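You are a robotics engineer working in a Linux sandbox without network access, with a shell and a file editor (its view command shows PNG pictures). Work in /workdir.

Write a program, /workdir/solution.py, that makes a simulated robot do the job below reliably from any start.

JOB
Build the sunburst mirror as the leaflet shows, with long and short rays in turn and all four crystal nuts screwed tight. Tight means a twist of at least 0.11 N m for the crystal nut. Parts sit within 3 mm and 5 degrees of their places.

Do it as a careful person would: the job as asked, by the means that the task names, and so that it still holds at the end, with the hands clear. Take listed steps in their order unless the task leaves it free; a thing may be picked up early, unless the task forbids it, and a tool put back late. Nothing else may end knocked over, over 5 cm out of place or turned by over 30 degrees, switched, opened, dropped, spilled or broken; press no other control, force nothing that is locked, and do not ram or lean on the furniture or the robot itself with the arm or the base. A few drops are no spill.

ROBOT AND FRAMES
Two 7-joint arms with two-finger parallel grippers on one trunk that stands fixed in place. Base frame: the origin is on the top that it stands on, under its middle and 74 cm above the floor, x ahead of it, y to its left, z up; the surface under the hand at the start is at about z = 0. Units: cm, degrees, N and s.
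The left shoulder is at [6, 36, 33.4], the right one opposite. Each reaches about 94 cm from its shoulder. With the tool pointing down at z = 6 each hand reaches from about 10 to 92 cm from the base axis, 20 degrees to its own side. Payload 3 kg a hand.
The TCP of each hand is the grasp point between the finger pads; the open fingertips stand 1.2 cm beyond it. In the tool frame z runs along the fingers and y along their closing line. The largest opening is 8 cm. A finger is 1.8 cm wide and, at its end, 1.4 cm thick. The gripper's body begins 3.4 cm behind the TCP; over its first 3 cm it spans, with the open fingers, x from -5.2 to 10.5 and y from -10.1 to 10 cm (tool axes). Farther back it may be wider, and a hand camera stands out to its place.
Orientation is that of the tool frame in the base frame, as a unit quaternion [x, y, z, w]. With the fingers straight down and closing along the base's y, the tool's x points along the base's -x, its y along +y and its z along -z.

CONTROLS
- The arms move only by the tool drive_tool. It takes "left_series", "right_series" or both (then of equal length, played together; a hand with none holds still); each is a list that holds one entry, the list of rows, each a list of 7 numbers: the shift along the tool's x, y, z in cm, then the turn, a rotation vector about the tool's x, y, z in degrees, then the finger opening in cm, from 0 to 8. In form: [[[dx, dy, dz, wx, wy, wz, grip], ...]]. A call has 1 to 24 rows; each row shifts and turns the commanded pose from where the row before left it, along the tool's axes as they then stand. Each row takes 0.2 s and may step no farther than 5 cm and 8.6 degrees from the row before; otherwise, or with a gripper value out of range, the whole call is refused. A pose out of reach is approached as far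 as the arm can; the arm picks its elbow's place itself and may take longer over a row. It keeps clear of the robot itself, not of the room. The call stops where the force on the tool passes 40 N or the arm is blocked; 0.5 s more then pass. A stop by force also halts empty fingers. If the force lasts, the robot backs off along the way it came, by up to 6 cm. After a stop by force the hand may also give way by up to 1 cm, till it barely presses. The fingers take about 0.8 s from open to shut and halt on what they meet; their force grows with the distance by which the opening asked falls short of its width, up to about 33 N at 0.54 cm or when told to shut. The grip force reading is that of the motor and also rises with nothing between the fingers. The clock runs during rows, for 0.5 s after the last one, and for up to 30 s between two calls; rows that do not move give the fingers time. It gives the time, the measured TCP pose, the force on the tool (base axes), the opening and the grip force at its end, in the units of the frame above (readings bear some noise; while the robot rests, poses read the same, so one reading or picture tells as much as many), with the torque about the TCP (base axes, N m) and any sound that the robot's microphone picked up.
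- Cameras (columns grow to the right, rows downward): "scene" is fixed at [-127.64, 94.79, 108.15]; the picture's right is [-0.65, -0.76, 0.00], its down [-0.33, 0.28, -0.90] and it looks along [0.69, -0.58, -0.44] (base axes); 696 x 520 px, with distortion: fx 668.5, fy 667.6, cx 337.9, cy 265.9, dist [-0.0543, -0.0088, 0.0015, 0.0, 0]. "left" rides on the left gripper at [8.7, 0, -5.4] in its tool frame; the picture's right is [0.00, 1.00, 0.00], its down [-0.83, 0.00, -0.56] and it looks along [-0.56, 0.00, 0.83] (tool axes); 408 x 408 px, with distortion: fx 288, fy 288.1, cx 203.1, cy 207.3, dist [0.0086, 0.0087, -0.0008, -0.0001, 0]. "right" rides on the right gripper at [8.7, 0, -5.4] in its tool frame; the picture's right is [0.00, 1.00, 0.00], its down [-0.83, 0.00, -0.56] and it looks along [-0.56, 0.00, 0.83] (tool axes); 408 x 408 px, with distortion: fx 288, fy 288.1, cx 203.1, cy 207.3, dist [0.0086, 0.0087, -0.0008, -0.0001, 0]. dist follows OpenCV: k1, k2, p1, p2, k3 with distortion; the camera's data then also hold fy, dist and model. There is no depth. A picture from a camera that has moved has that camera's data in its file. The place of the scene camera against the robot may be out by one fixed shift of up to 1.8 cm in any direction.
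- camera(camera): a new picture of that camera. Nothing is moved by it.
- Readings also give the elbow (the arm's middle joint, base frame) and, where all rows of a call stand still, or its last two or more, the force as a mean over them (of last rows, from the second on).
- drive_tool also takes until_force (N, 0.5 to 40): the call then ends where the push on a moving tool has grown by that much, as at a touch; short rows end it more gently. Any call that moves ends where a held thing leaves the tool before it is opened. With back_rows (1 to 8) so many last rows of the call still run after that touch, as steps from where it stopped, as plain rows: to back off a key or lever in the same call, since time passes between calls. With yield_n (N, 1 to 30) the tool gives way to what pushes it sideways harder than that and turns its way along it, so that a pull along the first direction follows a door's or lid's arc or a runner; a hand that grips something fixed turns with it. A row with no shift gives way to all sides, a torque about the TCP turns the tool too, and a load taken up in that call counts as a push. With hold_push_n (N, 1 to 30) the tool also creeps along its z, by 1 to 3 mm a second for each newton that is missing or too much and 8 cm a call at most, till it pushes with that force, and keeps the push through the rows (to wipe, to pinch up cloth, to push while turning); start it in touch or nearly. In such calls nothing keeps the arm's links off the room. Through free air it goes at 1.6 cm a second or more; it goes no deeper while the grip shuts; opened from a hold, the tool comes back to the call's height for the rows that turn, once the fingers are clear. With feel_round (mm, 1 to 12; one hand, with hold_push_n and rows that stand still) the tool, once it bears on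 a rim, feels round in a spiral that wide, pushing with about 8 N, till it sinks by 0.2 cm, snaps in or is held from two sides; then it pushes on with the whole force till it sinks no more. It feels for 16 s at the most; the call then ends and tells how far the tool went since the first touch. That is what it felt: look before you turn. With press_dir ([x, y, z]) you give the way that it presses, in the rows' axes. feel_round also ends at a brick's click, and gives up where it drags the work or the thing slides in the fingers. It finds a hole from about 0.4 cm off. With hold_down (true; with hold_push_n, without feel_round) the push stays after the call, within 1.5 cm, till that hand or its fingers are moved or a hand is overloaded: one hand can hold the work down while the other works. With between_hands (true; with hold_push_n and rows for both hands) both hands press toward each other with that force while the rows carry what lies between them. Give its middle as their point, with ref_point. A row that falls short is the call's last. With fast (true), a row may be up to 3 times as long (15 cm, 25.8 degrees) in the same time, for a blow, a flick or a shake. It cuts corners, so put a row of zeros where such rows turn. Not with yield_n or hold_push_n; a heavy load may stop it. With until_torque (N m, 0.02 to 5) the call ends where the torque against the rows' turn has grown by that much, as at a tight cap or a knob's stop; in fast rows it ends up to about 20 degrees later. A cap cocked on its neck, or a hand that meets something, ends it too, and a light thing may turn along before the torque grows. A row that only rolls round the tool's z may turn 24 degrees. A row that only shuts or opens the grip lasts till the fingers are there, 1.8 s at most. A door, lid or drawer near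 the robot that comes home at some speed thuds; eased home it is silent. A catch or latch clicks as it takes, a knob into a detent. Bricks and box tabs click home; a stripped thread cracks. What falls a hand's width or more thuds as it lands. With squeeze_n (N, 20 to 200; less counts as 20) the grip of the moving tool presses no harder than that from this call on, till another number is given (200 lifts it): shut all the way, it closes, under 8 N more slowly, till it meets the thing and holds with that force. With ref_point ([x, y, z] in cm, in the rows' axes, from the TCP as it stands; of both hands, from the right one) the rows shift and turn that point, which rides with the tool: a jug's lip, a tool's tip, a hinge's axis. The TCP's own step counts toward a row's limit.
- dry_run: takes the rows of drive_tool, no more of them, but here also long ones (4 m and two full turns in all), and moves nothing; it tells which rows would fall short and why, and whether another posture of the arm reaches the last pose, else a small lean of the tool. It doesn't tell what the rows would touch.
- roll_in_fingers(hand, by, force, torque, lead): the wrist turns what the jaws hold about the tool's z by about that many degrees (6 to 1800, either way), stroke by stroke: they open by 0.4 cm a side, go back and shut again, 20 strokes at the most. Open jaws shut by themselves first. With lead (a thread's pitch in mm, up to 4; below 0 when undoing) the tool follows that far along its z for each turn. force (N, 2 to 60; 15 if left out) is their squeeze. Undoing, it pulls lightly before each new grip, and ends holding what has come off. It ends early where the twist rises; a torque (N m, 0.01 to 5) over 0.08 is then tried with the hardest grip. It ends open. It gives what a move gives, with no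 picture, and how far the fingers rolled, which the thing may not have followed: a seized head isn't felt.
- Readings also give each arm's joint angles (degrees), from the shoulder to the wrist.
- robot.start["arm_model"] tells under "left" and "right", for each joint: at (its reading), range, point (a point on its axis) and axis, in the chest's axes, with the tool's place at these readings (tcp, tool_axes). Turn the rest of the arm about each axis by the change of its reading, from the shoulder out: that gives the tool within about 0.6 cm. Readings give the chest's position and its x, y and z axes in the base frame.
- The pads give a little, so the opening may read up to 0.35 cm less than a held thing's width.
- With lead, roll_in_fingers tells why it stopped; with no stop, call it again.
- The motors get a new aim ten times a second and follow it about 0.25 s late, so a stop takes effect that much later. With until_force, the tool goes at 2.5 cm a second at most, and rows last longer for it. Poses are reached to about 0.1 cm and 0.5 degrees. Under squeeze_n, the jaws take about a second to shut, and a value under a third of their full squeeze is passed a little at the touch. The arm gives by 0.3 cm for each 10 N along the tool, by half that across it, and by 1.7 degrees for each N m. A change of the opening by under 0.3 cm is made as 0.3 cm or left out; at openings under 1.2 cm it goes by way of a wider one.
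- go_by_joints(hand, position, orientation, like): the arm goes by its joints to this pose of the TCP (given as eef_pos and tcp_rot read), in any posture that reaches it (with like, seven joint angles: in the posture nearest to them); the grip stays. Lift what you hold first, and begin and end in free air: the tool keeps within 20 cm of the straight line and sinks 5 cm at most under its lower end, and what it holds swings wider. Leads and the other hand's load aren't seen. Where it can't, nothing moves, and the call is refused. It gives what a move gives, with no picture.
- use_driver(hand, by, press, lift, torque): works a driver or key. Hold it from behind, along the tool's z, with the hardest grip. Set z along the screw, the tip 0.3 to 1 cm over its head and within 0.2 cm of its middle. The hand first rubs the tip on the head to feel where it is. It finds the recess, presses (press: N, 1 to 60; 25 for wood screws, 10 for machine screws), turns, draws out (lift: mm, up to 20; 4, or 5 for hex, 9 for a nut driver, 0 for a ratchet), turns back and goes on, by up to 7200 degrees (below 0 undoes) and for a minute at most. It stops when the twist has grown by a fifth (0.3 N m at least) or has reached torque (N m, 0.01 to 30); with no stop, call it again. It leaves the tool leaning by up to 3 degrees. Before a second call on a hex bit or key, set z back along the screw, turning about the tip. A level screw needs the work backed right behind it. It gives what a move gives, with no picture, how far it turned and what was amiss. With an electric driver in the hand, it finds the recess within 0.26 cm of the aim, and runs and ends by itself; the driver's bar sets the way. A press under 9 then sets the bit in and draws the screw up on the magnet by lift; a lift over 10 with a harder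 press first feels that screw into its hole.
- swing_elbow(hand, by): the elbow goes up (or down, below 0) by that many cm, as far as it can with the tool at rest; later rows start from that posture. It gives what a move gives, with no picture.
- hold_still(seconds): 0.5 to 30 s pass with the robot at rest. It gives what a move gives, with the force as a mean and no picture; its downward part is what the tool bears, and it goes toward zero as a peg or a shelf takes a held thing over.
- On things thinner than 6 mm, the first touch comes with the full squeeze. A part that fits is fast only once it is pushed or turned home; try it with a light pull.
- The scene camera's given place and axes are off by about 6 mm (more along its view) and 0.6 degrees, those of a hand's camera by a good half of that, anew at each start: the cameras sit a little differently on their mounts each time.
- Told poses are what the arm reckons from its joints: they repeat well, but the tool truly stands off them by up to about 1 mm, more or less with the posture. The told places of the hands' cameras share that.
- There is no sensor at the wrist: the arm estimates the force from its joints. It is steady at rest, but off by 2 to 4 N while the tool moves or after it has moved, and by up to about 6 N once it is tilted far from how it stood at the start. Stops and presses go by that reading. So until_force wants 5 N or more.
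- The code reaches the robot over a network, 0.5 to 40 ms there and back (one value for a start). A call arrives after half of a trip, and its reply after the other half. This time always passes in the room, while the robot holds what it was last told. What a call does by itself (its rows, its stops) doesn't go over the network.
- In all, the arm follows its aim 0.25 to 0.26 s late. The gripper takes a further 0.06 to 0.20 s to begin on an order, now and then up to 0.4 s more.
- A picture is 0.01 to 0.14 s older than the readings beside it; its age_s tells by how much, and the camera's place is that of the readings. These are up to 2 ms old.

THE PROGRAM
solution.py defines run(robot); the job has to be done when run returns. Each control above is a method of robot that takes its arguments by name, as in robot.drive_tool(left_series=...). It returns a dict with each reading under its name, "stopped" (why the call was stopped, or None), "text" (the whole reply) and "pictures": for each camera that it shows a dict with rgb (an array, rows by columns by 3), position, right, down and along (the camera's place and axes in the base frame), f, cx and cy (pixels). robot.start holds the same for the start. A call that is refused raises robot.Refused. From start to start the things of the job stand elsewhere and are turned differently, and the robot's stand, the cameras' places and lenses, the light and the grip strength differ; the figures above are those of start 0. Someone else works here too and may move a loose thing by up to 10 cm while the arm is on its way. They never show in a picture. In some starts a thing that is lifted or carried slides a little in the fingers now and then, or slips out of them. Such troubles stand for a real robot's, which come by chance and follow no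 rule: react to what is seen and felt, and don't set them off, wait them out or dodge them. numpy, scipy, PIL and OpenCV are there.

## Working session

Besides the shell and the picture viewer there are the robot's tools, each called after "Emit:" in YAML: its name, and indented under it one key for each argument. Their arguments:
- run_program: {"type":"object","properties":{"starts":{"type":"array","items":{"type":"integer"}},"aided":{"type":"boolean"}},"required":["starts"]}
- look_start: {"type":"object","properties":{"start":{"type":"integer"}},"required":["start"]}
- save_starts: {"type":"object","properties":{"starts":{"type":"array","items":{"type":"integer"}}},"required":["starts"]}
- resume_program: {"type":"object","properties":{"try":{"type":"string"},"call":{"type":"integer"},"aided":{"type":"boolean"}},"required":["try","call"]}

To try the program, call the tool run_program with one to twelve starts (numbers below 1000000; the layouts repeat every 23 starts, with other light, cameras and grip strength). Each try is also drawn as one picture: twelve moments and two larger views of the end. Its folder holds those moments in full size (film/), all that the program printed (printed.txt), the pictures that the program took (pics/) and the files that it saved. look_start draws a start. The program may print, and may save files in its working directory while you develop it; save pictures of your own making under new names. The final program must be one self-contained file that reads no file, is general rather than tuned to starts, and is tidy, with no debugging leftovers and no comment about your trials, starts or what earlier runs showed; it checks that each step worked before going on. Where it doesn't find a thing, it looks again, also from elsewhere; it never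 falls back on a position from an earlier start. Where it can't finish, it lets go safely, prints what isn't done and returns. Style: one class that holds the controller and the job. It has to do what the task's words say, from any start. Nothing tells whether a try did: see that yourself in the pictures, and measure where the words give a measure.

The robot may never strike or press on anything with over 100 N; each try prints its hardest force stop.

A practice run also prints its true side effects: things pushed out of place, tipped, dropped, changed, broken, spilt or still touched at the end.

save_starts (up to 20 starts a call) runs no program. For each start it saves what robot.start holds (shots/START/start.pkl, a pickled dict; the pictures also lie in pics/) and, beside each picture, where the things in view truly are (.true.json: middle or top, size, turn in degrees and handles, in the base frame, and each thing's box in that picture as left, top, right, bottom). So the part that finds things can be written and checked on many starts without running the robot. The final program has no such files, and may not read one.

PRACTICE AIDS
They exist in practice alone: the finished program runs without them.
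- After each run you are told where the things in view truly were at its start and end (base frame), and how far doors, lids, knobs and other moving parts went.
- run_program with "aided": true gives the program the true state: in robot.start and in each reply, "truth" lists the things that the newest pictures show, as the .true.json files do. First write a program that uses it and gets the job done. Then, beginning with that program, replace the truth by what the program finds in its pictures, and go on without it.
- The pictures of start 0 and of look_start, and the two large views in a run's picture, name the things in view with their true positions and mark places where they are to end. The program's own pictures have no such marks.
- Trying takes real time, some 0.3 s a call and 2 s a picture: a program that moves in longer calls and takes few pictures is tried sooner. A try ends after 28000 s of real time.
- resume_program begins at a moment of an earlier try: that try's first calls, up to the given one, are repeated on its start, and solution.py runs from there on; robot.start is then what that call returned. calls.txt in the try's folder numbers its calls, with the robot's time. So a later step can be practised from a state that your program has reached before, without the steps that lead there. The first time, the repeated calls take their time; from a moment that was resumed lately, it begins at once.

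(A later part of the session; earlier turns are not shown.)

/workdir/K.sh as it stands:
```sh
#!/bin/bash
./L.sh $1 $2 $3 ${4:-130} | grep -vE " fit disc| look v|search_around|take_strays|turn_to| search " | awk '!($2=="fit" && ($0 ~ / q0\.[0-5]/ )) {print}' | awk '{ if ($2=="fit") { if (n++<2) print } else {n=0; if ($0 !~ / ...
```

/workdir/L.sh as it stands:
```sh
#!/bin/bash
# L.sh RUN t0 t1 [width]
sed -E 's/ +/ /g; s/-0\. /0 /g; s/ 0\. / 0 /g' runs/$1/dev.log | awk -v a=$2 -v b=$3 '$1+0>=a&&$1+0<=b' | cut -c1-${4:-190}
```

```bash
cd /workdir && ./K.sh 036_start221 150 330 150 | head -90; cat dev/exp8.py | head -80; cat dev/m8.py dev/mk8.py
```

```text
 158.6 .106 drive 2 (23.82,3.19,21.93 y25.6 t24.9) w1.96 F [0.9, -0.4, 0.1] T -0.11 q [ 1 24 134 15 26] 
 161.4 .107 drive 11 (31.63,-32.12,9.29 y-33.0 t21.7) w1.96 F [-0.6, 0.2, 1.3] T -0.28 q [ -6 -4 169 21 18] 
 162.4 .109 drive 2 (30.43,-31.38,5.54 y-32.9 t21.8) w1.96 F [0.4, -0.9, 1.9] T -0.33 q [ 2 -2 169 30 12] 
 164.3 .110 drive 7 (29.76,-30.82,3.63 y-33.1 t22.3) w1.96 F [0.8, -0.7, 1.8] T -0.19 q [ 7 0 168 37 8] 
 165.7 .111 drive 2 (29.73,-30.84,3.62 y-33.1 t22.3) w0.45 F [1.0, -0.4, 1.7] T -0.24 q [ 7 0 168 37 7] 
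 174.6 .112 drive 24 (40.60,-15.00,3.69 y-32.9 t22.3) w0.42 F [0.2, -3.0, 0.1] T -0.19 q [ 20 4 144 35 28] 
 182.8 .113 drive 24 (51.42,0.76,3.81 y-33.1 t21.9) w0.45 F [-0.2, -1.2, -0.2] T -0.08 q [ 38 3 110 27 46] 
 185.1 .114 drive 6 (53.72,4.06,3.82 y-33.1 t21.9) w0.45 F [0.3, -1.7, -4.0] T -0.1 q [ 42 3 101 25 50] 
 187.8 .115 drive 2 (53.69,4.06,3.57 y-33.1 t21.9) w2.02 F [0.3, -0.4, 1.7] T -0.06 q [ 43 3 101 25 50] 
 189.0 .116 drive 3 (55.60,2.89,9.36 y-33.1 t21.9) w2.02 F [1.1, -1.0, 0.8] T -0.21 q [ 37 2 100 24 51] 
 189.0 find_disc
 192.3 .117 drive 14 (55.84,1.65,21.97 y37.3 t24.8) w2.02 F [0.8, 0.1, -0.1] T -0.18 q [36 7 81 -4 2] 
 193.8 calibrate_close
 206.1 add long ray
 206.1 pick short ray(14.44,-0.95,-0.02 y75.0 t1.7)
 207.9 .128 drive 2 (50.57,-0.81,7.03 y-171.7 t0.1) w2.38 F [-0.2, -0.3, 0.6] T -0.23 q [ 35 36 121 -36 -126] 
 209.1 .129 swing (50.57,-0.81,7.04 y-171.7 t0.3) w2.38 F [0.3, 0.5, 1.4] T -0.27 q [ 30 17 122 -16 -139] | right hand out of reach, approached as far
 213.1 .130 drive 17 (15.64,4.26,7.19 y74.6 t22.7) w2.38 F [2.3, -0.3, 1.1] T -0.16 q [ 18 3 137 -2 4] 
 213.1 recognise short ray(14.44,-0.95,-0.02 y75.0 t1.7)
 213.1 fit short ray q0.94 n69 d [ 0.11 0 0.03 0.11 -0.8 -0.6 ] (14.47,-0.84,0.01 y74.5 t1.4) 
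 213.1 fit ray on its side q0.61 n44 d [ 0.08 -0.08 0.02 0.06 0.26 -0.81] (14.54,-0.89,0.00 y74.2 t1.8) 
 213.1 <recognise True cpu0
 213.1 close_on short ray(14.47,-0.84,0.01 y74.5 t1.4) (3.05,0.00,1.75 y0.0 t22.0)
 214.1 .132 drive 2 (15.57,3.36,4.95 y74.0 t22.4) w2.38 F [0.4, -0.5, 1.0] T -0.08 q [ 20 3 138 -2 4] 
 216.4 .133 drive 10 (15.32,2.47,2.64 y73.8 t22.1) w2.38 F [0.3, 0.5, 0.9] T 0.01 q [ 23 3 140 -3 5] stopped in row 9 (right hand): the force on the t
 217.3 .134 drive 2 (15.32,2.49,2.73 y73.8 t22.1) w2.38 F [0.3, -0.3, -0.2] T -0.03 q [ 23 3 140 -3 5] 
 218.6 .135 drive 2 (15.32,2.49,2.72 y73.8 t22.1) w0.00 F [0.3, -0.3, -0.2] T -0.03 q [ 23 3 140 -3 5] 
 219.9 .136 drive 2 (15.32,2.49,2.72 y73.8 t22.1) w2.41 F [0.3, -0.3, -0.2] T -0.03 q [ 23 3 140 -3 5] 
 219.9 <close_on False cpu0
 221.1 .137 drive 3 (15.74,4.30,7.28 y73.8 t22.1) w2.41 F [-0.2, 0.0, 0.1] T 0.05 q [ 17 4 138 -2 4] 
 221.1 dismiss short ray(14.47,-0.84,0.01 y74.5 t1.4)
 222.6 .138 drive 5 (15.56,4.04,22.08 y76.4 t24.9) w2.41 F [1.2, 0.0, 0.1] T -0.12 q [ 0 6 133 0 0] 
 230.7 fit short ray q0.91 n207 d [-0.17 -0.07 0.1 -0.31 0.45 0.36] (14.47,-0.91,0.10 y74.4 t0.5) 
 230.7 fit ray on its side q0.87 n162 d [-0.17 -0.11 0.02 1.02 0.17 0.53] (14.50,-0.92,0.02 y74.5 t1.0) 
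 230.7 <pick False cpu7
 230.7 add long ray
 230.7 pick short ray(13.25,0.17,-0.05 y75.2 t1.0)
 238.4 .147 drive 2 (8.57,5.06,22.01 y46.7 t24.9) w2.41 F [1.2, 0.2, -0.1] T -0.06 q [ -2 10 137 16 25] 
 239.9 .148 drive 5 (14.73,5.35,7.24 y75.4 t22.6) w2.41 F [0.4, -0.4, 0.3] T -0.23 q [ 19 5 136 0 2] 
 239.9 recognise short ray(13.25,0.17,-0.05 y75.2 t1.0)
 239.9 fit short ray q0.90 n69 d [ 0.01 -0.02 0.04 -0.09 1.52 -0.73] (13.28,0.18,-0.00 y74.5 t2.1) 
 239.9 fit ray on its side q0.61 n44 d [ 0.03 0.08 -0.05 -0.07 0.55 -0.61] (13.18,0.22,-0.09 y74.6 t1.3) 
 239.9 <recognise True cpu0
 239.9 close_on short ray(13.28,0.18,-0.00 y74.5 t2.1) (3.05,0.00,1.75 y0.0 t22.0)
 240.9 .150 drive 2 (14.58,4.46,4.77 y74.8 t24.0) w2.41 F [0.7, 0.0, 0.1] T -0.16 q [ 22 5 136 0 2] 
 243.1 .151 drive 10 (14.28,3.54,2.62 y74.9 t24.0) w2.41 F [1.5, 0.5, 1.4] T -0.22 q [ 24 5 137 0 3] stopped in row 8 (right hand): the force on the t
 244.0 .152 drive 2 (14.30,3.56,2.74 y74.8 t24.0) w2.41 F [0.6, -0.4, -0.1] T -0.24 q [ 24 5 137 0 3] 
 245.1 .153 drive 2 (14.30,3.56,2.74 y74.8 t24.0) w0.00 F [0.5, -0.4, -0.2] T -0.23 q [ 24 5 137 0 3] 
 246.4 .154 drive 2 (14.30,3.56,2.74 y74.8 t24.0) w2.41 F [0.5, -0.3, -0.2] T -0.23 q [ 24 5 137 0 3] 
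 246.4 <close_on False cpu0
 247.5 .155 drive 3 (14.81,5.45,7.08 y74.7 t24.0) w2.41 F [-0.3, 0.1, 0.2] T -0.14 q [ 20 6 134 0 3] 
 247.5 dismiss short ray(13.28,0.18,-0.00 y74.5 t2.1)
 249.1 .156 drive 5 (14.34,5.10,22.00 y78.6 t24.9) w2.41 F [0.5, 0.3, -0.5] T -0.24 q [ 2 8 132 0 0] 
 250.8 <pick False cpu1
 250.8 add long ray
 250.8 pick short ray(14.47,-0.91,0.10 y74.4 t0.6)
 252.9 .159 drive 2 (14.25,5.07,21.99 y78.6 t24.9) w2.38 F [-0.2, -0.3, -0.4] T -0.17 q [ 1 8 132 0 0] 
 254.4 .160 drive 5 (16.41,3.02,7.87 y74.1 t14.2) w2.38 F [0.3, -0.1, 1.2] T -0.16 q [ 12 8 146 9 -8] 
 254.4 recognise short ray(14.47,-0.91,0.10 y74.4 t0.6)
 254.4 fit short ray q0.87 n75 d [ 0.01 0.03 -0.04 -0.15 0.84 0.12] (14.44,-0.89,0.05 y74.5 t1.4) 
 254.4 fit ray on its side q0.76 n54 d [ 0.15 -0.02 0.16 -1.66 -1.56 -0.1 ] (14.53,-0.77,0.26 y74.3 t2.3) 
 254.4 <recognise True cpu0
 254.4 close_on short ray(14.44,-0.89,0.05 y74.5 t1.4) (3.05,0.00,1.96 y0.0 t13.9)
 255.4 .162 drive 2 (15.79,2.78,5.26 y74.5 t14.9) w2.38 F [0.7, -0.5, 0.9] T -0.11 q [ 16 6 146 10 -8] 
 257.6 .163 drive 10 (15.45,2.34,2.77 y74.5 t14.8) w2.35 F [1.1, 0.1, 2.1] T 0.0 q [ 20 6 146 10 -8] stopped in row 9 (right hand): the force on the t
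 258.6 .164 drive 2 (15.46,2.30,2.87 y74.5 t14.9) w2.38 F [0.3, 0.2, 0.9] T -0.01 q [ 20 6 146 10 -9] 
 259.9 .165 drive 2 (15.46,2.31,2.87 y74.3 t15.0) w0.00 F [1.1, 0.5, 0.8] T -0.04 q [ 20 6 146 9 -8] 
 261.2 .166 drive 2 (15.46,2.31,2.86 y74.3 t15.0) w2.41 F [1.1, 0.5, 0.8] T -0.04 q [ 20 6 146 9 -8] 
 261.2 <close_on False cpu0
 262.3 .167 drive 3 (16.23,3.18,7.76 y74.4 t14.4) w2.41 F [0.0, -0.4, 0.4] T -0.18 q [ 12 6 146 9 -8] 
 262.3 dismiss short ray(14.44,-0.89,0.05 y74.5 t1.4)
 263.9 .168 drive 5 (15.63,3.95,22.06 y76.2 t25.0) w2.41 F [-0.1, 0.4, -0.5] T -0.18 q [ 0 8 133 0 0] 
 272.3 fit short ray q0.93 n207 d [-0.1 0.02 0.05 -0.16 0.35 -1.6 ] (14.48,-0.90,0.05 y74.4 t0.4) 
 272.3 fit ray on its side q0.90 n152 d [-0.15 -0.05 -0.03 -0.48 1.14 -1.7 ] (14.54,-0.96,-0.03 y74.3 t1.2) 
 272.3 <pick False cpu7
 272.3 add long ray
 272.3 pick short ray(14.46,-0.92,0.18 y74.4 t1.9)
 280.2 .177 drive 2 (8.56,5.03,22.01 y46.5 t25.2) w2.41 F [0.8, 0.1, 0.1] T -0.08 q [ -2 12 137 15 25] 
 281.9 .178 drive 6 (15.62,3.43,7.54 y74.5 t13.8) w2.41 F [0.8, 0.0, 1.0] T -0.09 q [ 13 5 145 0 2] 
 281.9 recognise short ray(14.46,-0.92,0.18 y74.4 t1.9)
 281.9 fit short ray q0.85 n75 d [ 0.01 0.05 -0.09 0.05 -0.62 -0.41] (14.41,-0.90,0.09 y74.0 t1.3) 
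 281.9 fit ray on its side q0.65 n54 d [ 0.13 -0.04 -0.02 -0.08 -1.18 0.21] (14.53,-0.80,0.15 y74.6 t0.7) 
 281.9 <recognise True cpu0
 281.9 close_on short ray(14.41,-0.90,0.09 y74.0 t1.3) (3.05,0.00,1.66 y0.0 t12.0)
 282.9 .180 drive 2 (15.54,2.74,4.94 y73.7 t13.3) w2.41 F [0.6, -0.2, 0.4] T -0.03 q [ 16 5 146 -2 3] 
 285.1 .181 drive 10 (15.29,2.25,2.51 y74.2 t13.2) w2.41 F [0.6, 0.9, 1.2] T -0.14 q [ 20 5 146 -3 4] stopped in row 8 (right hand): the force on the 
 286.0 .182 drive 2 (15.29,2.24,2.59 y74.2 t13.2) w2.41 F [0.8, -0.2, 0.1] T -0.12 q [ 20 5 146 -2 4] 
 287.4 .183 drive 2 (15.29,2.24,2.59 y74.2 t13.2) w0.00 F [0.7, -0.3, 0.1] T -0.11 q [ 20 5 146 -2 4] 
 288.7 .184 drive 2 (15.29,2.24,2.59 y74.2 t13.2) w2.41 F [0.7, -0.2, 0.1] T -0.11 q [ 20 5 146 -2 4] 
 288.7 <close_on False cpu0
def drag_trial(j,ray,touch,shift,variant):
    fine,pre,stride,op={0:(0,.25,1.,0),1:(1,.14,.4,0),2:(1,.14,1.,0),3:(1,.07,.4,0),4:(1,.14,.4,.6),5:(1,.25,.4,0)}[variant]
    ev=[]
    def note(tag):
        s=j.reading['stopped'] or ''
        if 'limit at' in s: ev.append(tag+s.split('limit at ')[1].split(' ')[0])
        elif s and tag!='L': ev.append(tag+'u')
    if not j.approach([(True,touch@pose(z=3),touch,shift@touch)],op): return None
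    j.move(raised(touch,1.3),2.)
    if fine: j.lower(raised(touch,.75));note('A')
    pressed=not j.lower(touch,.1 if fine else .25);note('L');z=j.hand[2,3]-touch[2,3]
    start=raised(j.hand,-pre*pressed);j.move(start);note('P');f0=j.reading[j.side+'_force'][2]
    j.move(shift@start,stride,until_force=20. if variant==0 else 15.);note('D');f1=j.reading[j.side+'_force'][2]
    went=(j.hand-touch)[:2,3];j.move(raised(j.hand,3))
    return ev,z,f0,f1,went
def drag_mode(j,rng):
    for kind in GEM_AT:
        for _ in range(3):
            ray=min((p for p in j.loose if p.kind==kind),key=j.effort)
            if j.pick(ray): break
        ray.rolled=1;j.park();ray.rolled=0;ray.stray=False;home=ray.pose
        if not any(ray is p for p in j.loose): continue
        for n in range(26):
            variant=[0,1,2,3,4,5,1,3][n%8];H=j.obstacles([ray])
            for _ in range(200):
                pitch=rng.choice([0,10,10,-10,22,32]);yaw=polar(j.arm,ray.pose@pose(x=3))[1]+rng.uniform(-40,40)
                touch=pose(*carry(ray.pose,(2.3,0,RAY_TOP-.4)),yaw,pitch)@pose(-.9*np.sign(pitch),0,1.2)
                shift=pose(*carry(pose(yaw=rng.uniform(0,360)),[4,0,0]))
                if distance(shift@ray.pose,home)<6 and j.is_free(through(touch@pose(z=6),touch,shift@touch),H,.6) and not grown(H,.5)[map_cells(carry(shift,footprint(ray)))].any(): break
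            else: break
            r=drag_trial(j,ray,touch,shift,variant)
            if r is None: continue
            before=ray.pose;ev,z,f0,f1,went=r
            v=j.look_down_on(pose(*went)@before,14)
            if v is None: break
            c=[fit_rough(v,kind,s) for s in find_rays(v,kind) if distance(s,pose(*went/2)@before)<4.5]
            if not c or max(f.quality for f in c)<.6: say('LOST');break
            ray.pose=levelled(max(c,key=lambda f:f.quality).pose)
            got=(carry(ray.pose,[2.3,0,0])-carry(before,[2.3,0,0]))@shift[:3,3]/4
            say('DRAG var',variant,'pitch',pitch,'dir %.0f'%wrap(np.degrees(np.arctan2(shift[1,3],shift[0,3]))-yaw),'z %.2f f0 %.0f f1 %.0f went %.1f got %.1f turn %.0f'%(z,f0,f1,np.linalg.norm(went),got,wrap(yaw_of(ray.pose)-yaw_of(before))),'ev',','.join(ev))
def topple(j,rng,over):
    H=j.obstacles();room=room_around(j.ground>0);near=rng.uniform()<.5
    for _ in range(3000):
        if over: xy=carry(j.disc.pose@pose(yaw=rng.uniform(0,360)),[rng.uniform(3,12),0,0])[:2];z=7.5+rng.uniform(0,.7)
        else:
            xy=from_polar(j.arm,rng.uniform(30,60),rng.uniform(-80,80),0)[:2,3];z=4.2
            if near and room[map_cells(np.r_[xy,0])]>8: continue
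        tip=15 if over else 38
        goal=pose(*xy,z,polar(j.arm,pose(*xy))[1]+rng.uniform(-40,40),rng.choice([-tip*.75,tip]),rng.uniform(-15,15))
        if j.is_free([goal,raised(goal,4)],H,3.4,j.cargo()) and j.approach([(True,goal)]): break
        if j.slipped: break
    say('DROP',P(j.hand@j.held.grip))
    j.set_fingers(3.6);place=j.hand@j.held.grip;j.held=None;j.move(raised(j.hand,4),2.);j.search(place)
def nut_mode(j,rng,over,end):
    last=lambda:[p for p in j.loose if p.kind.endswith('nut')][-1]
    while j.reading['time']<end and KIT['nut']>sum(p.kind=='nut' for p in j.fitted):
        try:
            if not j.held:
                if not j.all_known(): j.search(j.hand)
                if not j.pick(min((p for p in j.loose if p.kind.endswith('nut')),key=j.effort)): continue
            j.mirages=[];j.missed=[];t=j.reading['time'];topple(j,rng,over);p=last()
            say('FOUND',p.kind,P(p.pose),'disc',P(np.linalg.solve(j.disc.pose,p.pose)))
            for n in range(12):
                if not j.all_known(): j.search(j.hand)
                if j.pick(last()):
                    if holds_well(j.held): say('RECOVERED',n,'%.0f s'%(j.reading['time']-t));break
                    say('PARK',j.held.kind,P(j.held.grip),'w%.2f'%j.width);j.park()
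            else: raise RuntimeError('too many')
        except RuntimeError as e:
            say('FAILED',e)
            if j.held: j.withdraw()
            if j.all_known():
                p=last();j.loose=without(j.loose,p);j.ground=np.maximum(j.ground,heights_of([p]))
            KIT['nut']-=1
def main(j):
    key=tuple(round(float(x),2) for x in j.robot.start['pictures']['scene']['position'])
    seed,mode=MODES[key];rng=np.random.default_rng(seed);say('MODE',mode);print('MODE',mode)
    try:
        if mode=='over':
            j.lacking=lambda:[k for k,n in dict(KIT,nut=seed%2).items() if sum(p.kind==k for p in j.fitted)<n];j.tighten_nuts=lambda:None
MODES={(-15.36, -110.6, 69.97): (102, 'table'), (-38.82, -33.97, 64.54): (109, 'table'), (-11.32, -17.78, 92.93): (112, 'table'), (-33.31, -103.8, 36.29): (117, 'over'), (-20.51, -103.05, 76.08): (118, 'over'), (-15.12, -103.57, 64.91): (119, 'over'), (-10.41, -3.8, 86.7): (123, 'over'), (-6.22, 37.59, 65.56): (125, 'over'), (-44.78, -103.71, 50.63): (127, 'over'), (-10.04, -3.89, 86.96): (129, 'over'), (-16.56, 43.01, 67.38): (130, 'table'), (7.92, 103.26, 64.65): (132, 'over')}
def drag_trial(j,ray,touch,shift,variant):
    fine,pre,stride,op={0:(0,.25,1.,0),1:(1,.14,.4,0),2:(1,.14,1.,0),3:(1,.07,.4,0),4:(1,.14,.4,.6),5:(1,.25,.4,0)}[variant]
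    ev=[]
    def note(tag):
        s=j.reading['stopped'] or ''
        if 'limit at' in s: ev.append(tag+s.split('limit at ')[1].split(' ')[0])
        elif s and tag!='L': ev.append(tag+'u')
    if not j.approach([(True,touch@pose(z=3),touch,shift@touch)],op): return None
    j.move(raised(touch,1.3),2.)
    if fine: j.lower(raised(touch,.75));note('A')
    pressed=not j.lower(touch,.1 if fine else .25);note('L');z=j.hand[2,3]-touch[2,3]
    start=raised(j.hand,-pre*pressed);j.move(start);note('P');f0=j.reading[j.side+'_force'][2]
    j.move(shift@start,stride,until_force=20. if variant==0 else 15.);note('D');f1=j.reading[j.side+'_force'][2]
    went=(j.hand-touch)[:2,3];j.move(raised(j.hand,3))
    return ev,z,f0,f1,went
def drag_mode(j,rng):
    for kind in GEM_AT:
        for _ in range(3):
            ray=min((p for p in j.loose if p.kind==kind),key=j.effort)
            if j.pick(ray): break
        ray.rolled=1;j.park();ray.rolled=0;ray.stray=False;home=ray.pose
        if not any(ray is p for p in j.loose): continue
        for n in range(26):
            variant=[0,1,2,3,4,5,1,3][n%8];H=j.obstacles([ray])
            for _ in range(200):
                pitch=rng.choice([0,10,10,-10,22,32]);yaw=polar(j.arm,ray.pose@pose(x=3))[1]+rng.uniform(-40,40)
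                touch=pose(*carry(ray.pose,(2.3,0,RAY_TOP-.4)),yaw,pitch)@pose(-.9*np.sign(pitch),0,1.2)
                shift=pose(*carry(pose(yaw=rng.uniform(0,360)),[4,0,0]))
                if distance(shift@ray.pose,home)<6 and j.is_free(through(touch@pose(z=6),touch,shift@touch),H,.6) and not grown(H,.5)[map_cells(carry(shift,footprint(ray)))].any(): break
            else: break
            r=drag_trial(j,ray,touch,shift,variant)
            if r is None: continue
            before=ray.pose;ev,z,f0,f1,went=r
            v=j.look_down_on(pose(*went)@before,14)
            if v is None: break
            c=[fit_rough(v,kind,s) for s in find_rays(v,kind) if distance(s,pose(*went/2)@before)<4.5]
            if not c or max(f.quality for f in c)<.6: say('LOST');break
            ray.pose=levelled(max(c,key=lambda f:f.quality).pose)
            got=(carry(ray.pose,[2.3,0,0])-carry(before,[2.3,0,0]))@shift[:3,3]/4
            say('DRAG var',variant,'pitch',pitch,'dir %.0f'%wrap(np.degrees(np.arctan2(shift[1,3],shift[0,3]))-yaw),'z %.2f f0 %.0f f1 %.0f went %.1f got %.1f turn %.0f'%(z,f0,f1,np.linalg.norm(went),got,wrap(yaw_of(ray.pose)-yaw_of(before))),'ev',','.join(ev))
def topple(j,rng,over):
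    H=j.obstacles();room=room_around(j.ground>0);near=rng.uniform()<.5
    for _ in range(3000):
        if over: xy=carry(j.disc.pose@pose(yaw=rng.uniform(0,360)),[rng.uniform(3,12),0,0])[:2];z=7.5+rng.uniform(0,.7)
        else:
            xy=from_polar(j.arm,rng.uniform(30,60),rng.uniform(-80,80),0)[:2,3];z=4.2
            if near and room[map_cells(np.r_[xy,0])]>8: continue
        tip=15 if over else 38
        goal=pose(*xy,z,polar(j.arm,pose(*xy))[1]+rng.uniform(-40,40),rng.choice([-tip*.75,tip]),rng.uniform(-15,15))
        if j.is_free([goal,raised(goal,4)],H,3.4,j.cargo()) and j.approach([(True,goal)]): break
        if j.slipped: break
    say('DROP',P(j.hand@j.held.grip))
    j.set_fingers(3.6);place=j.hand@j.held.grip;j.held=None;j.move(raised(j.hand,4),2.);j.search(place)
def nut_mode(j,rng,over,end):
    last=lambda:[p for p in j.loose if p.kind.endswith('nut')][-1]
    while j.reading['time']<end and KIT['nut']>sum(p.kind=='nut' for p in j.fitted):
        try:
            if not j.held:
                if not j.all_known(): j.search(j.hand)
                if not j.pick(min((p for p in j.loose if p.kind.endswith('nut')),key=j.effort)): continue
            j.mirages=[];j.missed=[];t=j.reading['time'];topple(j,rng,over);p=last()
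            say('FOUND',p.kind,P(p.pose),'disc',P(np.linalg.solve(j.disc.pose,p.pose)))
            for n in range(12):
                if not j.all_known(): j.search(j.hand)
                if j.pick(last()):
                    if holds_well(j.held): say('RECOVERED',n,'%.0f s'%(j.reading['time']-t));break
                    say('PARK',j.held.kind,P(j.held.grip),'w%.2f'%j.width);j.park()
            else: raise RuntimeError('too many')
        except RuntimeError as e:
            say('FAILED',e)
            if j.held: j.withdraw()
            if j.all_known():
                p=last();j.loose=without(j.loose,p);j.ground=np.maximum(j.ground,heights_of([p]))
            KIT['nut']-=1
def main(j):
    key=tuple(round(float(x),2) for x in j.robot.start['pictures']['scene']['position'])
    seed,mode=MODES[key];rng=np.random.default_rng(seed);say('MODE',mode);print('MODE',mode)
    try:
        if mode=='over':
            j.lacking=lambda:[k for k,n in dict(KIT,nut=seed%2).items() if sum(p.kind==k for p in j.fitted)<n];j.tighten_nuts=lambda:None
            j.build();nut_mode(j,rng,True,1900)
        else:
            j.choose_arm();j.survey();j.calibrate_close();j.spot=levelled(j.disc.pose)
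            drag_mode(j,rng) if mode=='drag' else nut_mode(j,rng,False,1700)
    finally:
        if j.ground is not None: checkpoint(j,'last')
        j.withdraw()
import sys,pickle
modes={}
for a in sys.argv[1:]:
    s,m=a.split(':');st=pickle.load(open(f'shots/{s}/start.pkl','rb'))
    modes[tuple(round(float(x),2) for x in st['pictures']['scene']['position'])]=(int(s),m)
open('dev/m8.py','w').write('MODES=%r\n'%modes+open('dev/exp8.py').read())
```

```bash
cd /workdir && cat dev/wrap.py dev/m5.py dev/vw.py; cat src/e_arm.py | sed -n 1,133p
```

```text
# ================= development wrapper =================
import pickle, time, traceback, os
np.set_printoptions(precision=2, suppress=True, linewidth=200)
LOG = open('dev.log', 'w'); VIEWS = []; JOB = [None]; DEPTH = [0]
def say(*a):
    j = JOB[0]
    print('%6.1f' % j.reading['time'], '  ' * DEPTH[0] + ' '.join(str(x) for x in a), file=LOG, flush=True)
def P(T): return '(%.2f,%.2f,%.2f y%.1f t%.1f)' % (*T[:3, 3], yaw_of(T), tilt_of(T))
def S(x):
    if isinstance(x, np.ndarray) and x.shape == (4, 4): return P(x)
    if isinstance(x, SimpleNamespace): return '%s%s' % (x.kind, P(x.pose)) if hasattr(x, 'kind') else 'v%s' % getattr(x, 'number', '?')
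    if isinstance(x, np.ndarray) and x.size > 20: return 'arr'
    if isinstance(x, (list, tuple)): return '[' + ' '.join(map(S, x[:8])) + ']'
    return str(x)
def trace(name):
    f = getattr(SunburstBuilder, name)
    def g(self, *a, **k):
        say(name, *map(S, a)); DEPTH[0] += 1; t = time.process_time()
        try: r = f(self, *a, **k)
        finally: DEPTH[0] -= 1
        t = time.process_time() - t
        if r is not None and r is not True or t > 9: say('<' + name, S(r), 'cpu%.0f' % t)
        return r
    setattr(SunburstBuilder, name, g)
for n in TRACED:
    if hasattr(SunburstBuilder, n): trace(n)
_call = SunburstBuilder.call
def call(self, control, **k):
    _call(self, control, **k); r = self.reading; s = self.side; JOB[0].calls += 1
    note = r['stopped'] or ''
    if control not in ('drive_tool', 'go_by_joints', 'hold_still', 'swing_elbow') or 'out of reach' in r['text'] or k.get('feel_round'):
        note += ' | ' + ' '.join(l for l in r['text'].split('\n') if not l.startswith(('left_', 'right_', 'chest', 'head', 'time', 'right joints', 'left joints')))
    say('.%d %s' % (JOB[0].calls, control[:5]), len(k[s + '_series'][0]) if control == 'drive_tool' else '', P(self.hand), 'w%.2f' % self.width, 'F', r[s + '_force'], 'T', r[s + '_wrist_torque'][2], 'q', np.round(r[s + '_joint angles']).astype(int)[[1, 2, 3, 4, 6]], note)
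SunburstBuilder.call = call
_look = SunburstBuilder.look
def look(self):
    v = _look(self); v.number = len(VIEWS); JOB[0].calls += 1
    VIEWS.append(dict(pic=PIC[0]['pictures'][self.side], hand=v.hand, opening=v.opening, mount=self.mount, tone=self.tone, fits=[], truth=PIC[0].get('truth'), time=self.reading['time'],
                      held=self.held and SimpleNamespace(**vars(self.held)), disc=self.disc and self.disc.pose, fitted=[SimpleNamespace(**vars(p)) for p in self.fitted], loose=[SimpleNamespace(**vars(p)) for p in self.loose]))
    say('look v%d' % v.number, )
    return v
SunburstBuilder.look = look
_fit = fit_edges
def fit_edges(views, kind, start, *a, **k):
    f = _fit(views, kind, start, *a, **k); who = sys._getframe(1).f_code.co_name
    if who not in ('fit_rough', 'calibrate') or sys._getframe(2).f_code.co_name in ('<genexpr>', 'calibrate_close') and (who == 'calibrate' or a[0][5] == 8):
        say('fit', kind, 'q%.2f n%d' % (f.quality, f.count), 'd', offset(start, f.pose), P(f.pose), '' if f.mount is None else offset(np.eye(4), f.mount))
        for v in views: VIEWS[v.number]['fits'].append((kind, f.pose, f.quality, who))
    return f
import sys
PIC = [None]
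def checkpoint(job, name):
    state = {k: v for k, v in vars(job).items() if k not in ('robot', 'reading') and not callable(v)}
    pickle.dump(state, open('state_%s_%d.pkl' % (name, job.calls), 'wb')); say('CHECKPOINT', name, job.calls)
def run(robot):
    class Proxy:
        def __getattr__(s, n): return getattr(robot, n)
        def camera(s, **k): PIC[0] = robot.camera(**k); return PIC[0]
    job = SunburstBuilder.__new__(SunburstBuilder)
    if RESUME:
        vars(job).update(pickle.loads(RESUME)); job.robot = Proxy(); job.reading = robot.start
    else:
        job.__init__(Proxy()); job.calls = 0
    JOB[0] = job
    try: main(job)
    except Exception:
        say(traceback.format_exc()); print(traceback.format_exc().strip().split('\n')[-1][:120])
    finally:
        print('t', job.reading['time'], 'fitted', len(job.fitted), 'cpu %.0f' % time.process_time())
        for n in range(0, len(VIEWS), 60): pickle.dump(VIEWS[n:n + 60], open('views%02d.pkl' % (n // 60), 'wb'))
        if job.ground is not None: checkpoint(job, 'end')
def main(j):
    try: j.build()
    finally:
        if j.ground is not None: checkpoint(j,'last')
        j.withdraw()
exec(open('dev/off.py').read())
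def loadv(run):
    import glob
    d=glob.glob('runs/'+run+'*')[0] if not os.path.isdir('runs/'+run) else 'runs/'+run
    return sum((pickle.load(open(f,'rb')) for f in sorted(glob.glob(d+'/views*.pkl'))),[])
import os
def mk(d):
    v=make_view(d['pic'],d['hand'],d['opening']);set_mount(v,d['mount']);classify(v,d['tone'] if d['tone'] is not None else table_tone([v]));v.rgb=np.asarray(d['pic']['rgb']);v.d=d
    return v
if __name__=='__main__':
    V=loadv(sys.argv[1]);ims=[];raw='raw' in sys.argv;sc=2
    idx=[int(a) for a in sys.argv[2:] if a.lstrip('-').isdigit()]
    for i in idx:
        v=mk(V[i]);im=draw(v,[] if raw else [(k,P) for k,P,q,w in V[i]['fits']],sc,not raw)
        cv2.putText(im,'v%d'%i,(8,24),0,.8,(255,0,0),2);ims.append(im)
    n=len(ims);mont(ims,'v/a.png',2 if n<=4 else 3 if n<=9 else 4,1 if n<=2 else .75 if n<=4 else .6 if n<=9 else .45)
def loadj(run,name='end'):
    f=sorted(glob.glob('runs/%s/state_%s_*.pkl'%(run,name)))[-1]
    j=SunburstBuilder.__new__(SunburstBuilder);vars(j).update(pickle.load(open(f,'rb')));j.reading={};return j
def sethand(j,T):
    j.reading=dict(j.reading);j.reading[j.side+'_eef_pos']=T[:3,3];j.reading[j.side+'_tcp_rot']=Rotation.from_matrix((T@HAND_TO_TOOL)[:3,:3]).as_quat()
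    j.reading[j.side+'_joint angles']=solve_joints(j.arm,T);j.reading[j.side+'_width']=2.4
def P(T): return '(%.2f,%.2f,%.2f y%.1f t%.1f)' % (*T[:3, 3], yaw_of(T), tilt_of(T))
def show_map(j,out='v/a.png',sc=2):
    H=np.maximum(j.ground,heights_of(j.loose+j.assembly()))
    im=cv2.applyColorMap(np.uint8(np.clip(np.sqrt(H)*45,0,255)),cv2.COLORMAP_TURBO)[...,::-1].copy();im[H==0]=255;im[H>=TALL]=60
    im[(H>0)&(j.ground==0)]=(200,0,200)
    if j.spot is not None:
        r,c=map_cells(j.spot[:3,3]);cv2.circle(im,(int(c),int(r)),int(WORK_ROOM/CELL),(0,160,0),1)
    r,c=map_cells(j.arm.base[:3,3]);cv2.circle(im,(int(c),int(r)),4,(255,0,0),-1)
    im=im[60:420,max(0,c-300):c+300][::-1,::-1].copy()
    if out: mont([im],out,1,sc)
    return im

# ------------------------------------------------------------------- the arm

WRIST_STRETCH = 17.0    # how much farther than its last joint the hand turns when the elbow helps
FLIPPED = 80.0    # beyond this turn of the forearm, the wrist has flipped over
WRIST = prism(((9, 17), (9, 28)), 12)


def arm_model(start, side):
    model, chest = start["arm_model"][side], pose(*start["chest position"])
    chest[:3, :3] = np.array(start["chest axes"]).T
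    axes = np.array(model["axis"]) @ chest[:3, :3].T
    axes /= np.linalg.norm(axes, axis=1, keepdims=True)
    tool = pose(*model["tcp"])
    tool[:3, :3] = np.array(model["tool_axes"]).T
    points = carry(chest, model["point"])
    return SimpleNamespace(at=np.array(model["at"]), limits=np.array(model["range"]), points=points, axes=axes,
                           hand=chest @ tool @ HAND_TO_TOOL, base=pose(*points[0, :2]), sense=np.sign(axes[0, 2]))


def forward(arm, joints):
    """The hand's pose and the joints' points and axes."""
    turn, shift, points, axes = np.eye(3), np.zeros(3), [], []
    for point, axis, angle in zip(arm.points, arm.axes, np.radians(joints - arm.at)):
        points.append(turn @ point + shift)
        axes.append(turn @ axis)
        turn = turn @ cv2.Rodrigues(axis * angle)[0]
        shift = points[-1] - turn @ point
    hand = np.eye(4)
    hand[:3, :3], hand[:3, 3] = turn @ arm.hand[:3, :3], turn @ arm.hand[:3, 3] + shift
    return hand, np.array(points), np.array(axes)


def polar(arm, hand):
    """A hand's pose as (radius, bearing, z, yaw against the bearing, pitch, roll) about the arm's base."""
    x, y, z = hand[:3, 3] - arm.base[:3, 3]
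    yaw, pitch, roll = Rotation.from_matrix(hand[:3, :3]).as_euler("ZYX", degrees=True)
    bearing, middle = np.degrees(np.arctan2(y, x)), -arm.sense * arm.limits[6].mean()
    return np.array([np.hypot(x, y), bearing, z, middle + wrap(yaw - bearing - middle), pitch, roll])


def from_polar(arm, radius, bearing, z, yaw=0.0, pitch=0.0, roll=0.0):
    return arm.base @ pose(yaw=bearing) @ pose(radius, 0, z, yaw, pitch, roll)


def solve_joints(arm, hand):
    """Joint angles with the elbow upright that bring the hand to a pose, or None."""
    radius, bearing, _, yaw, _, _ = polar(arm, hand)
    joints = np.array([arm.sense * bearing, radius - 20, 0, np.clip(200 - 1.5 * radius, 60, 165), 0, 35,
                       -arm.sense * yaw])
    for _ in range(25):
        reached, points, axes = forward(arm, joints)
        miss = np.r_[hand[:3, 3] - reached[:3, 3], 20 * cv2.Rodrigues(hand[:3, :3] @ reached[:3, :3].T)[0][:, 0]]
        if np.linalg.norm(miss) < 0.02:
            slack = np.array([-3, -3, 0, -4, -3, -3, WRIST_STRETCH + 1])
            return joints if (abs(joints - arm.limits.mean(1)) <= np.ptp(arm.limits, axis=1) / 2 + slack).all() else None
        slopes = np.vstack([np.cross(axes, reached[:3, 3] - points).T, 20 * axes.T]) * [1, 1, 0, 1, 1, 1, 1]
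        step = np.degrees(slopes.T @ np.linalg.solve(slopes @ slopes.T + 0.5 * np.eye(6), miss))
        joints = joints + step * min(1, 25 / abs(step).max())
    return None


def is_handy(arm, hand):
    """Whether the hand can take a pose without the wrist flipping over."""
    joints = solve_joints(arm, hand)
    return joints is not None and abs(joints[4]) < FLIPPED - 5


def unwinding_paths(arm, joints, hand):
    """Paths on which the shoulder lifts the hand, and all joints then turn evenly to a plain posture."""
    error, bearing = np.linalg.solve(forward(arm, joints)[0], hand), polar(arm, hand)[1]
    for z, lift, aside, radius in itertools.product((10, 18, 33), (5, 15, 30), (0, -20, 20), (45, 38, 55)):
        stops = joints, joints - lift * np.eye(7)[1], solve_joints(arm, from_polar(arm, radius, bearing + aside, z, 0, 25))
        if stops[-1] is not None:
            yield [forward(arm, angles)[0] @ error for start, end in zip(stops, stops[1:])
                   for angles in np.linspace(start, end, int(abs(end - start).max()) + 2)[1:]]


def hand_points(opening):
    """Points on the outside of the hand."""
    fingers = box((-0.9, 0, 0.9), opening / 2 + np.array([0, 0.7, 1.4]), [-1.2])
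    shanks = box((-1.0, 1.0), [opening / 2 + 2.6], [2.5])
    return np.vstack([fingers, fingers * [1, -1, 1], shanks, shanks * [1, -1, 1],
                      box((-3.0, 0, 3.0), np.linspace(-10, 10, 11), (3.5, 9.5)),
                      box((-10.5, -8.5, -6.5), (-2.2, 0, 2.2), (3.5, 8.5)), box([5.2], (-2.2, 0, 2.2), (3.9, 8.5)),
                      ring(5.5, 13, 8)])


def wrist_points(arm, hand):
    """Points in space around the wrist, which stands off from the hand toward the arm's base."""
    outward = (hand[:3, 3] - arm.base[:3, 3]) * [1, 1, 0]
    return carry(hand, WRIST) - 3 * outward / np.linalg.norm(outward)


def underside(kind):
    """Points on the bottom of a part."""
    if kind in GEM_AT:
        return box(np.linspace(RAY_START, GEM_AT[kind] + 0.8, 12), (-0.7, 0.7), [0])
    radius = max(abs(corners[:, 0]).max() for corners in solids(kind))
    return np.vstack([ring(radius, 0, 8 + 4 * round(radius)), ring(radius / 2, 0, 12)])


def footprint(part):
    return carry(part.pose, underside(part.kind))


def runs_into(points, part, margin):
    """Whether some of the points come within a margin of a part that lies on the table."""
    low = points[points[:, 2] < max(corners[:, 2].max() for corners in solids(part.kind)) + 0.3]
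    return len(low) > 0 and KDTree(footprint(part)[:, :2]).query(low[:, :2])[0].min() < margin


def straight(start, end, step=1.0):
    """Poses along a straight move, without its start."""
    change = offset(start, end)
    count = int(max(np.linalg.norm(change[:3]) / step, np.linalg.norm(change[3:]) / (4 * step))) + 1
    return [start @ nudge(change * (index + 1) / count) for index in range(count)]


def through(*stops, step=1.0):
    """Poses along straight moves through stops, without the first."""
    return [place for start, end in zip(stops, stops[1:]) for place in straight(start, end, step)]


def swing(arm, stops):
    """Poses along a move round the arm's base through polar stops, without its start."""
    path = []
    for start, end in zip(stops, stops[1:]):
        size = abs(end - start) * [1, max(start[0], end[0]) / 57, 1, 0.3, 0.3, 0.3]
        if size.max() > 1e-6:
            path += [from_polar(arm, *stop) for stop in np.linspace(start, end, int(np.linalg.norm(size)) + 2)[1:]]
    return path
```

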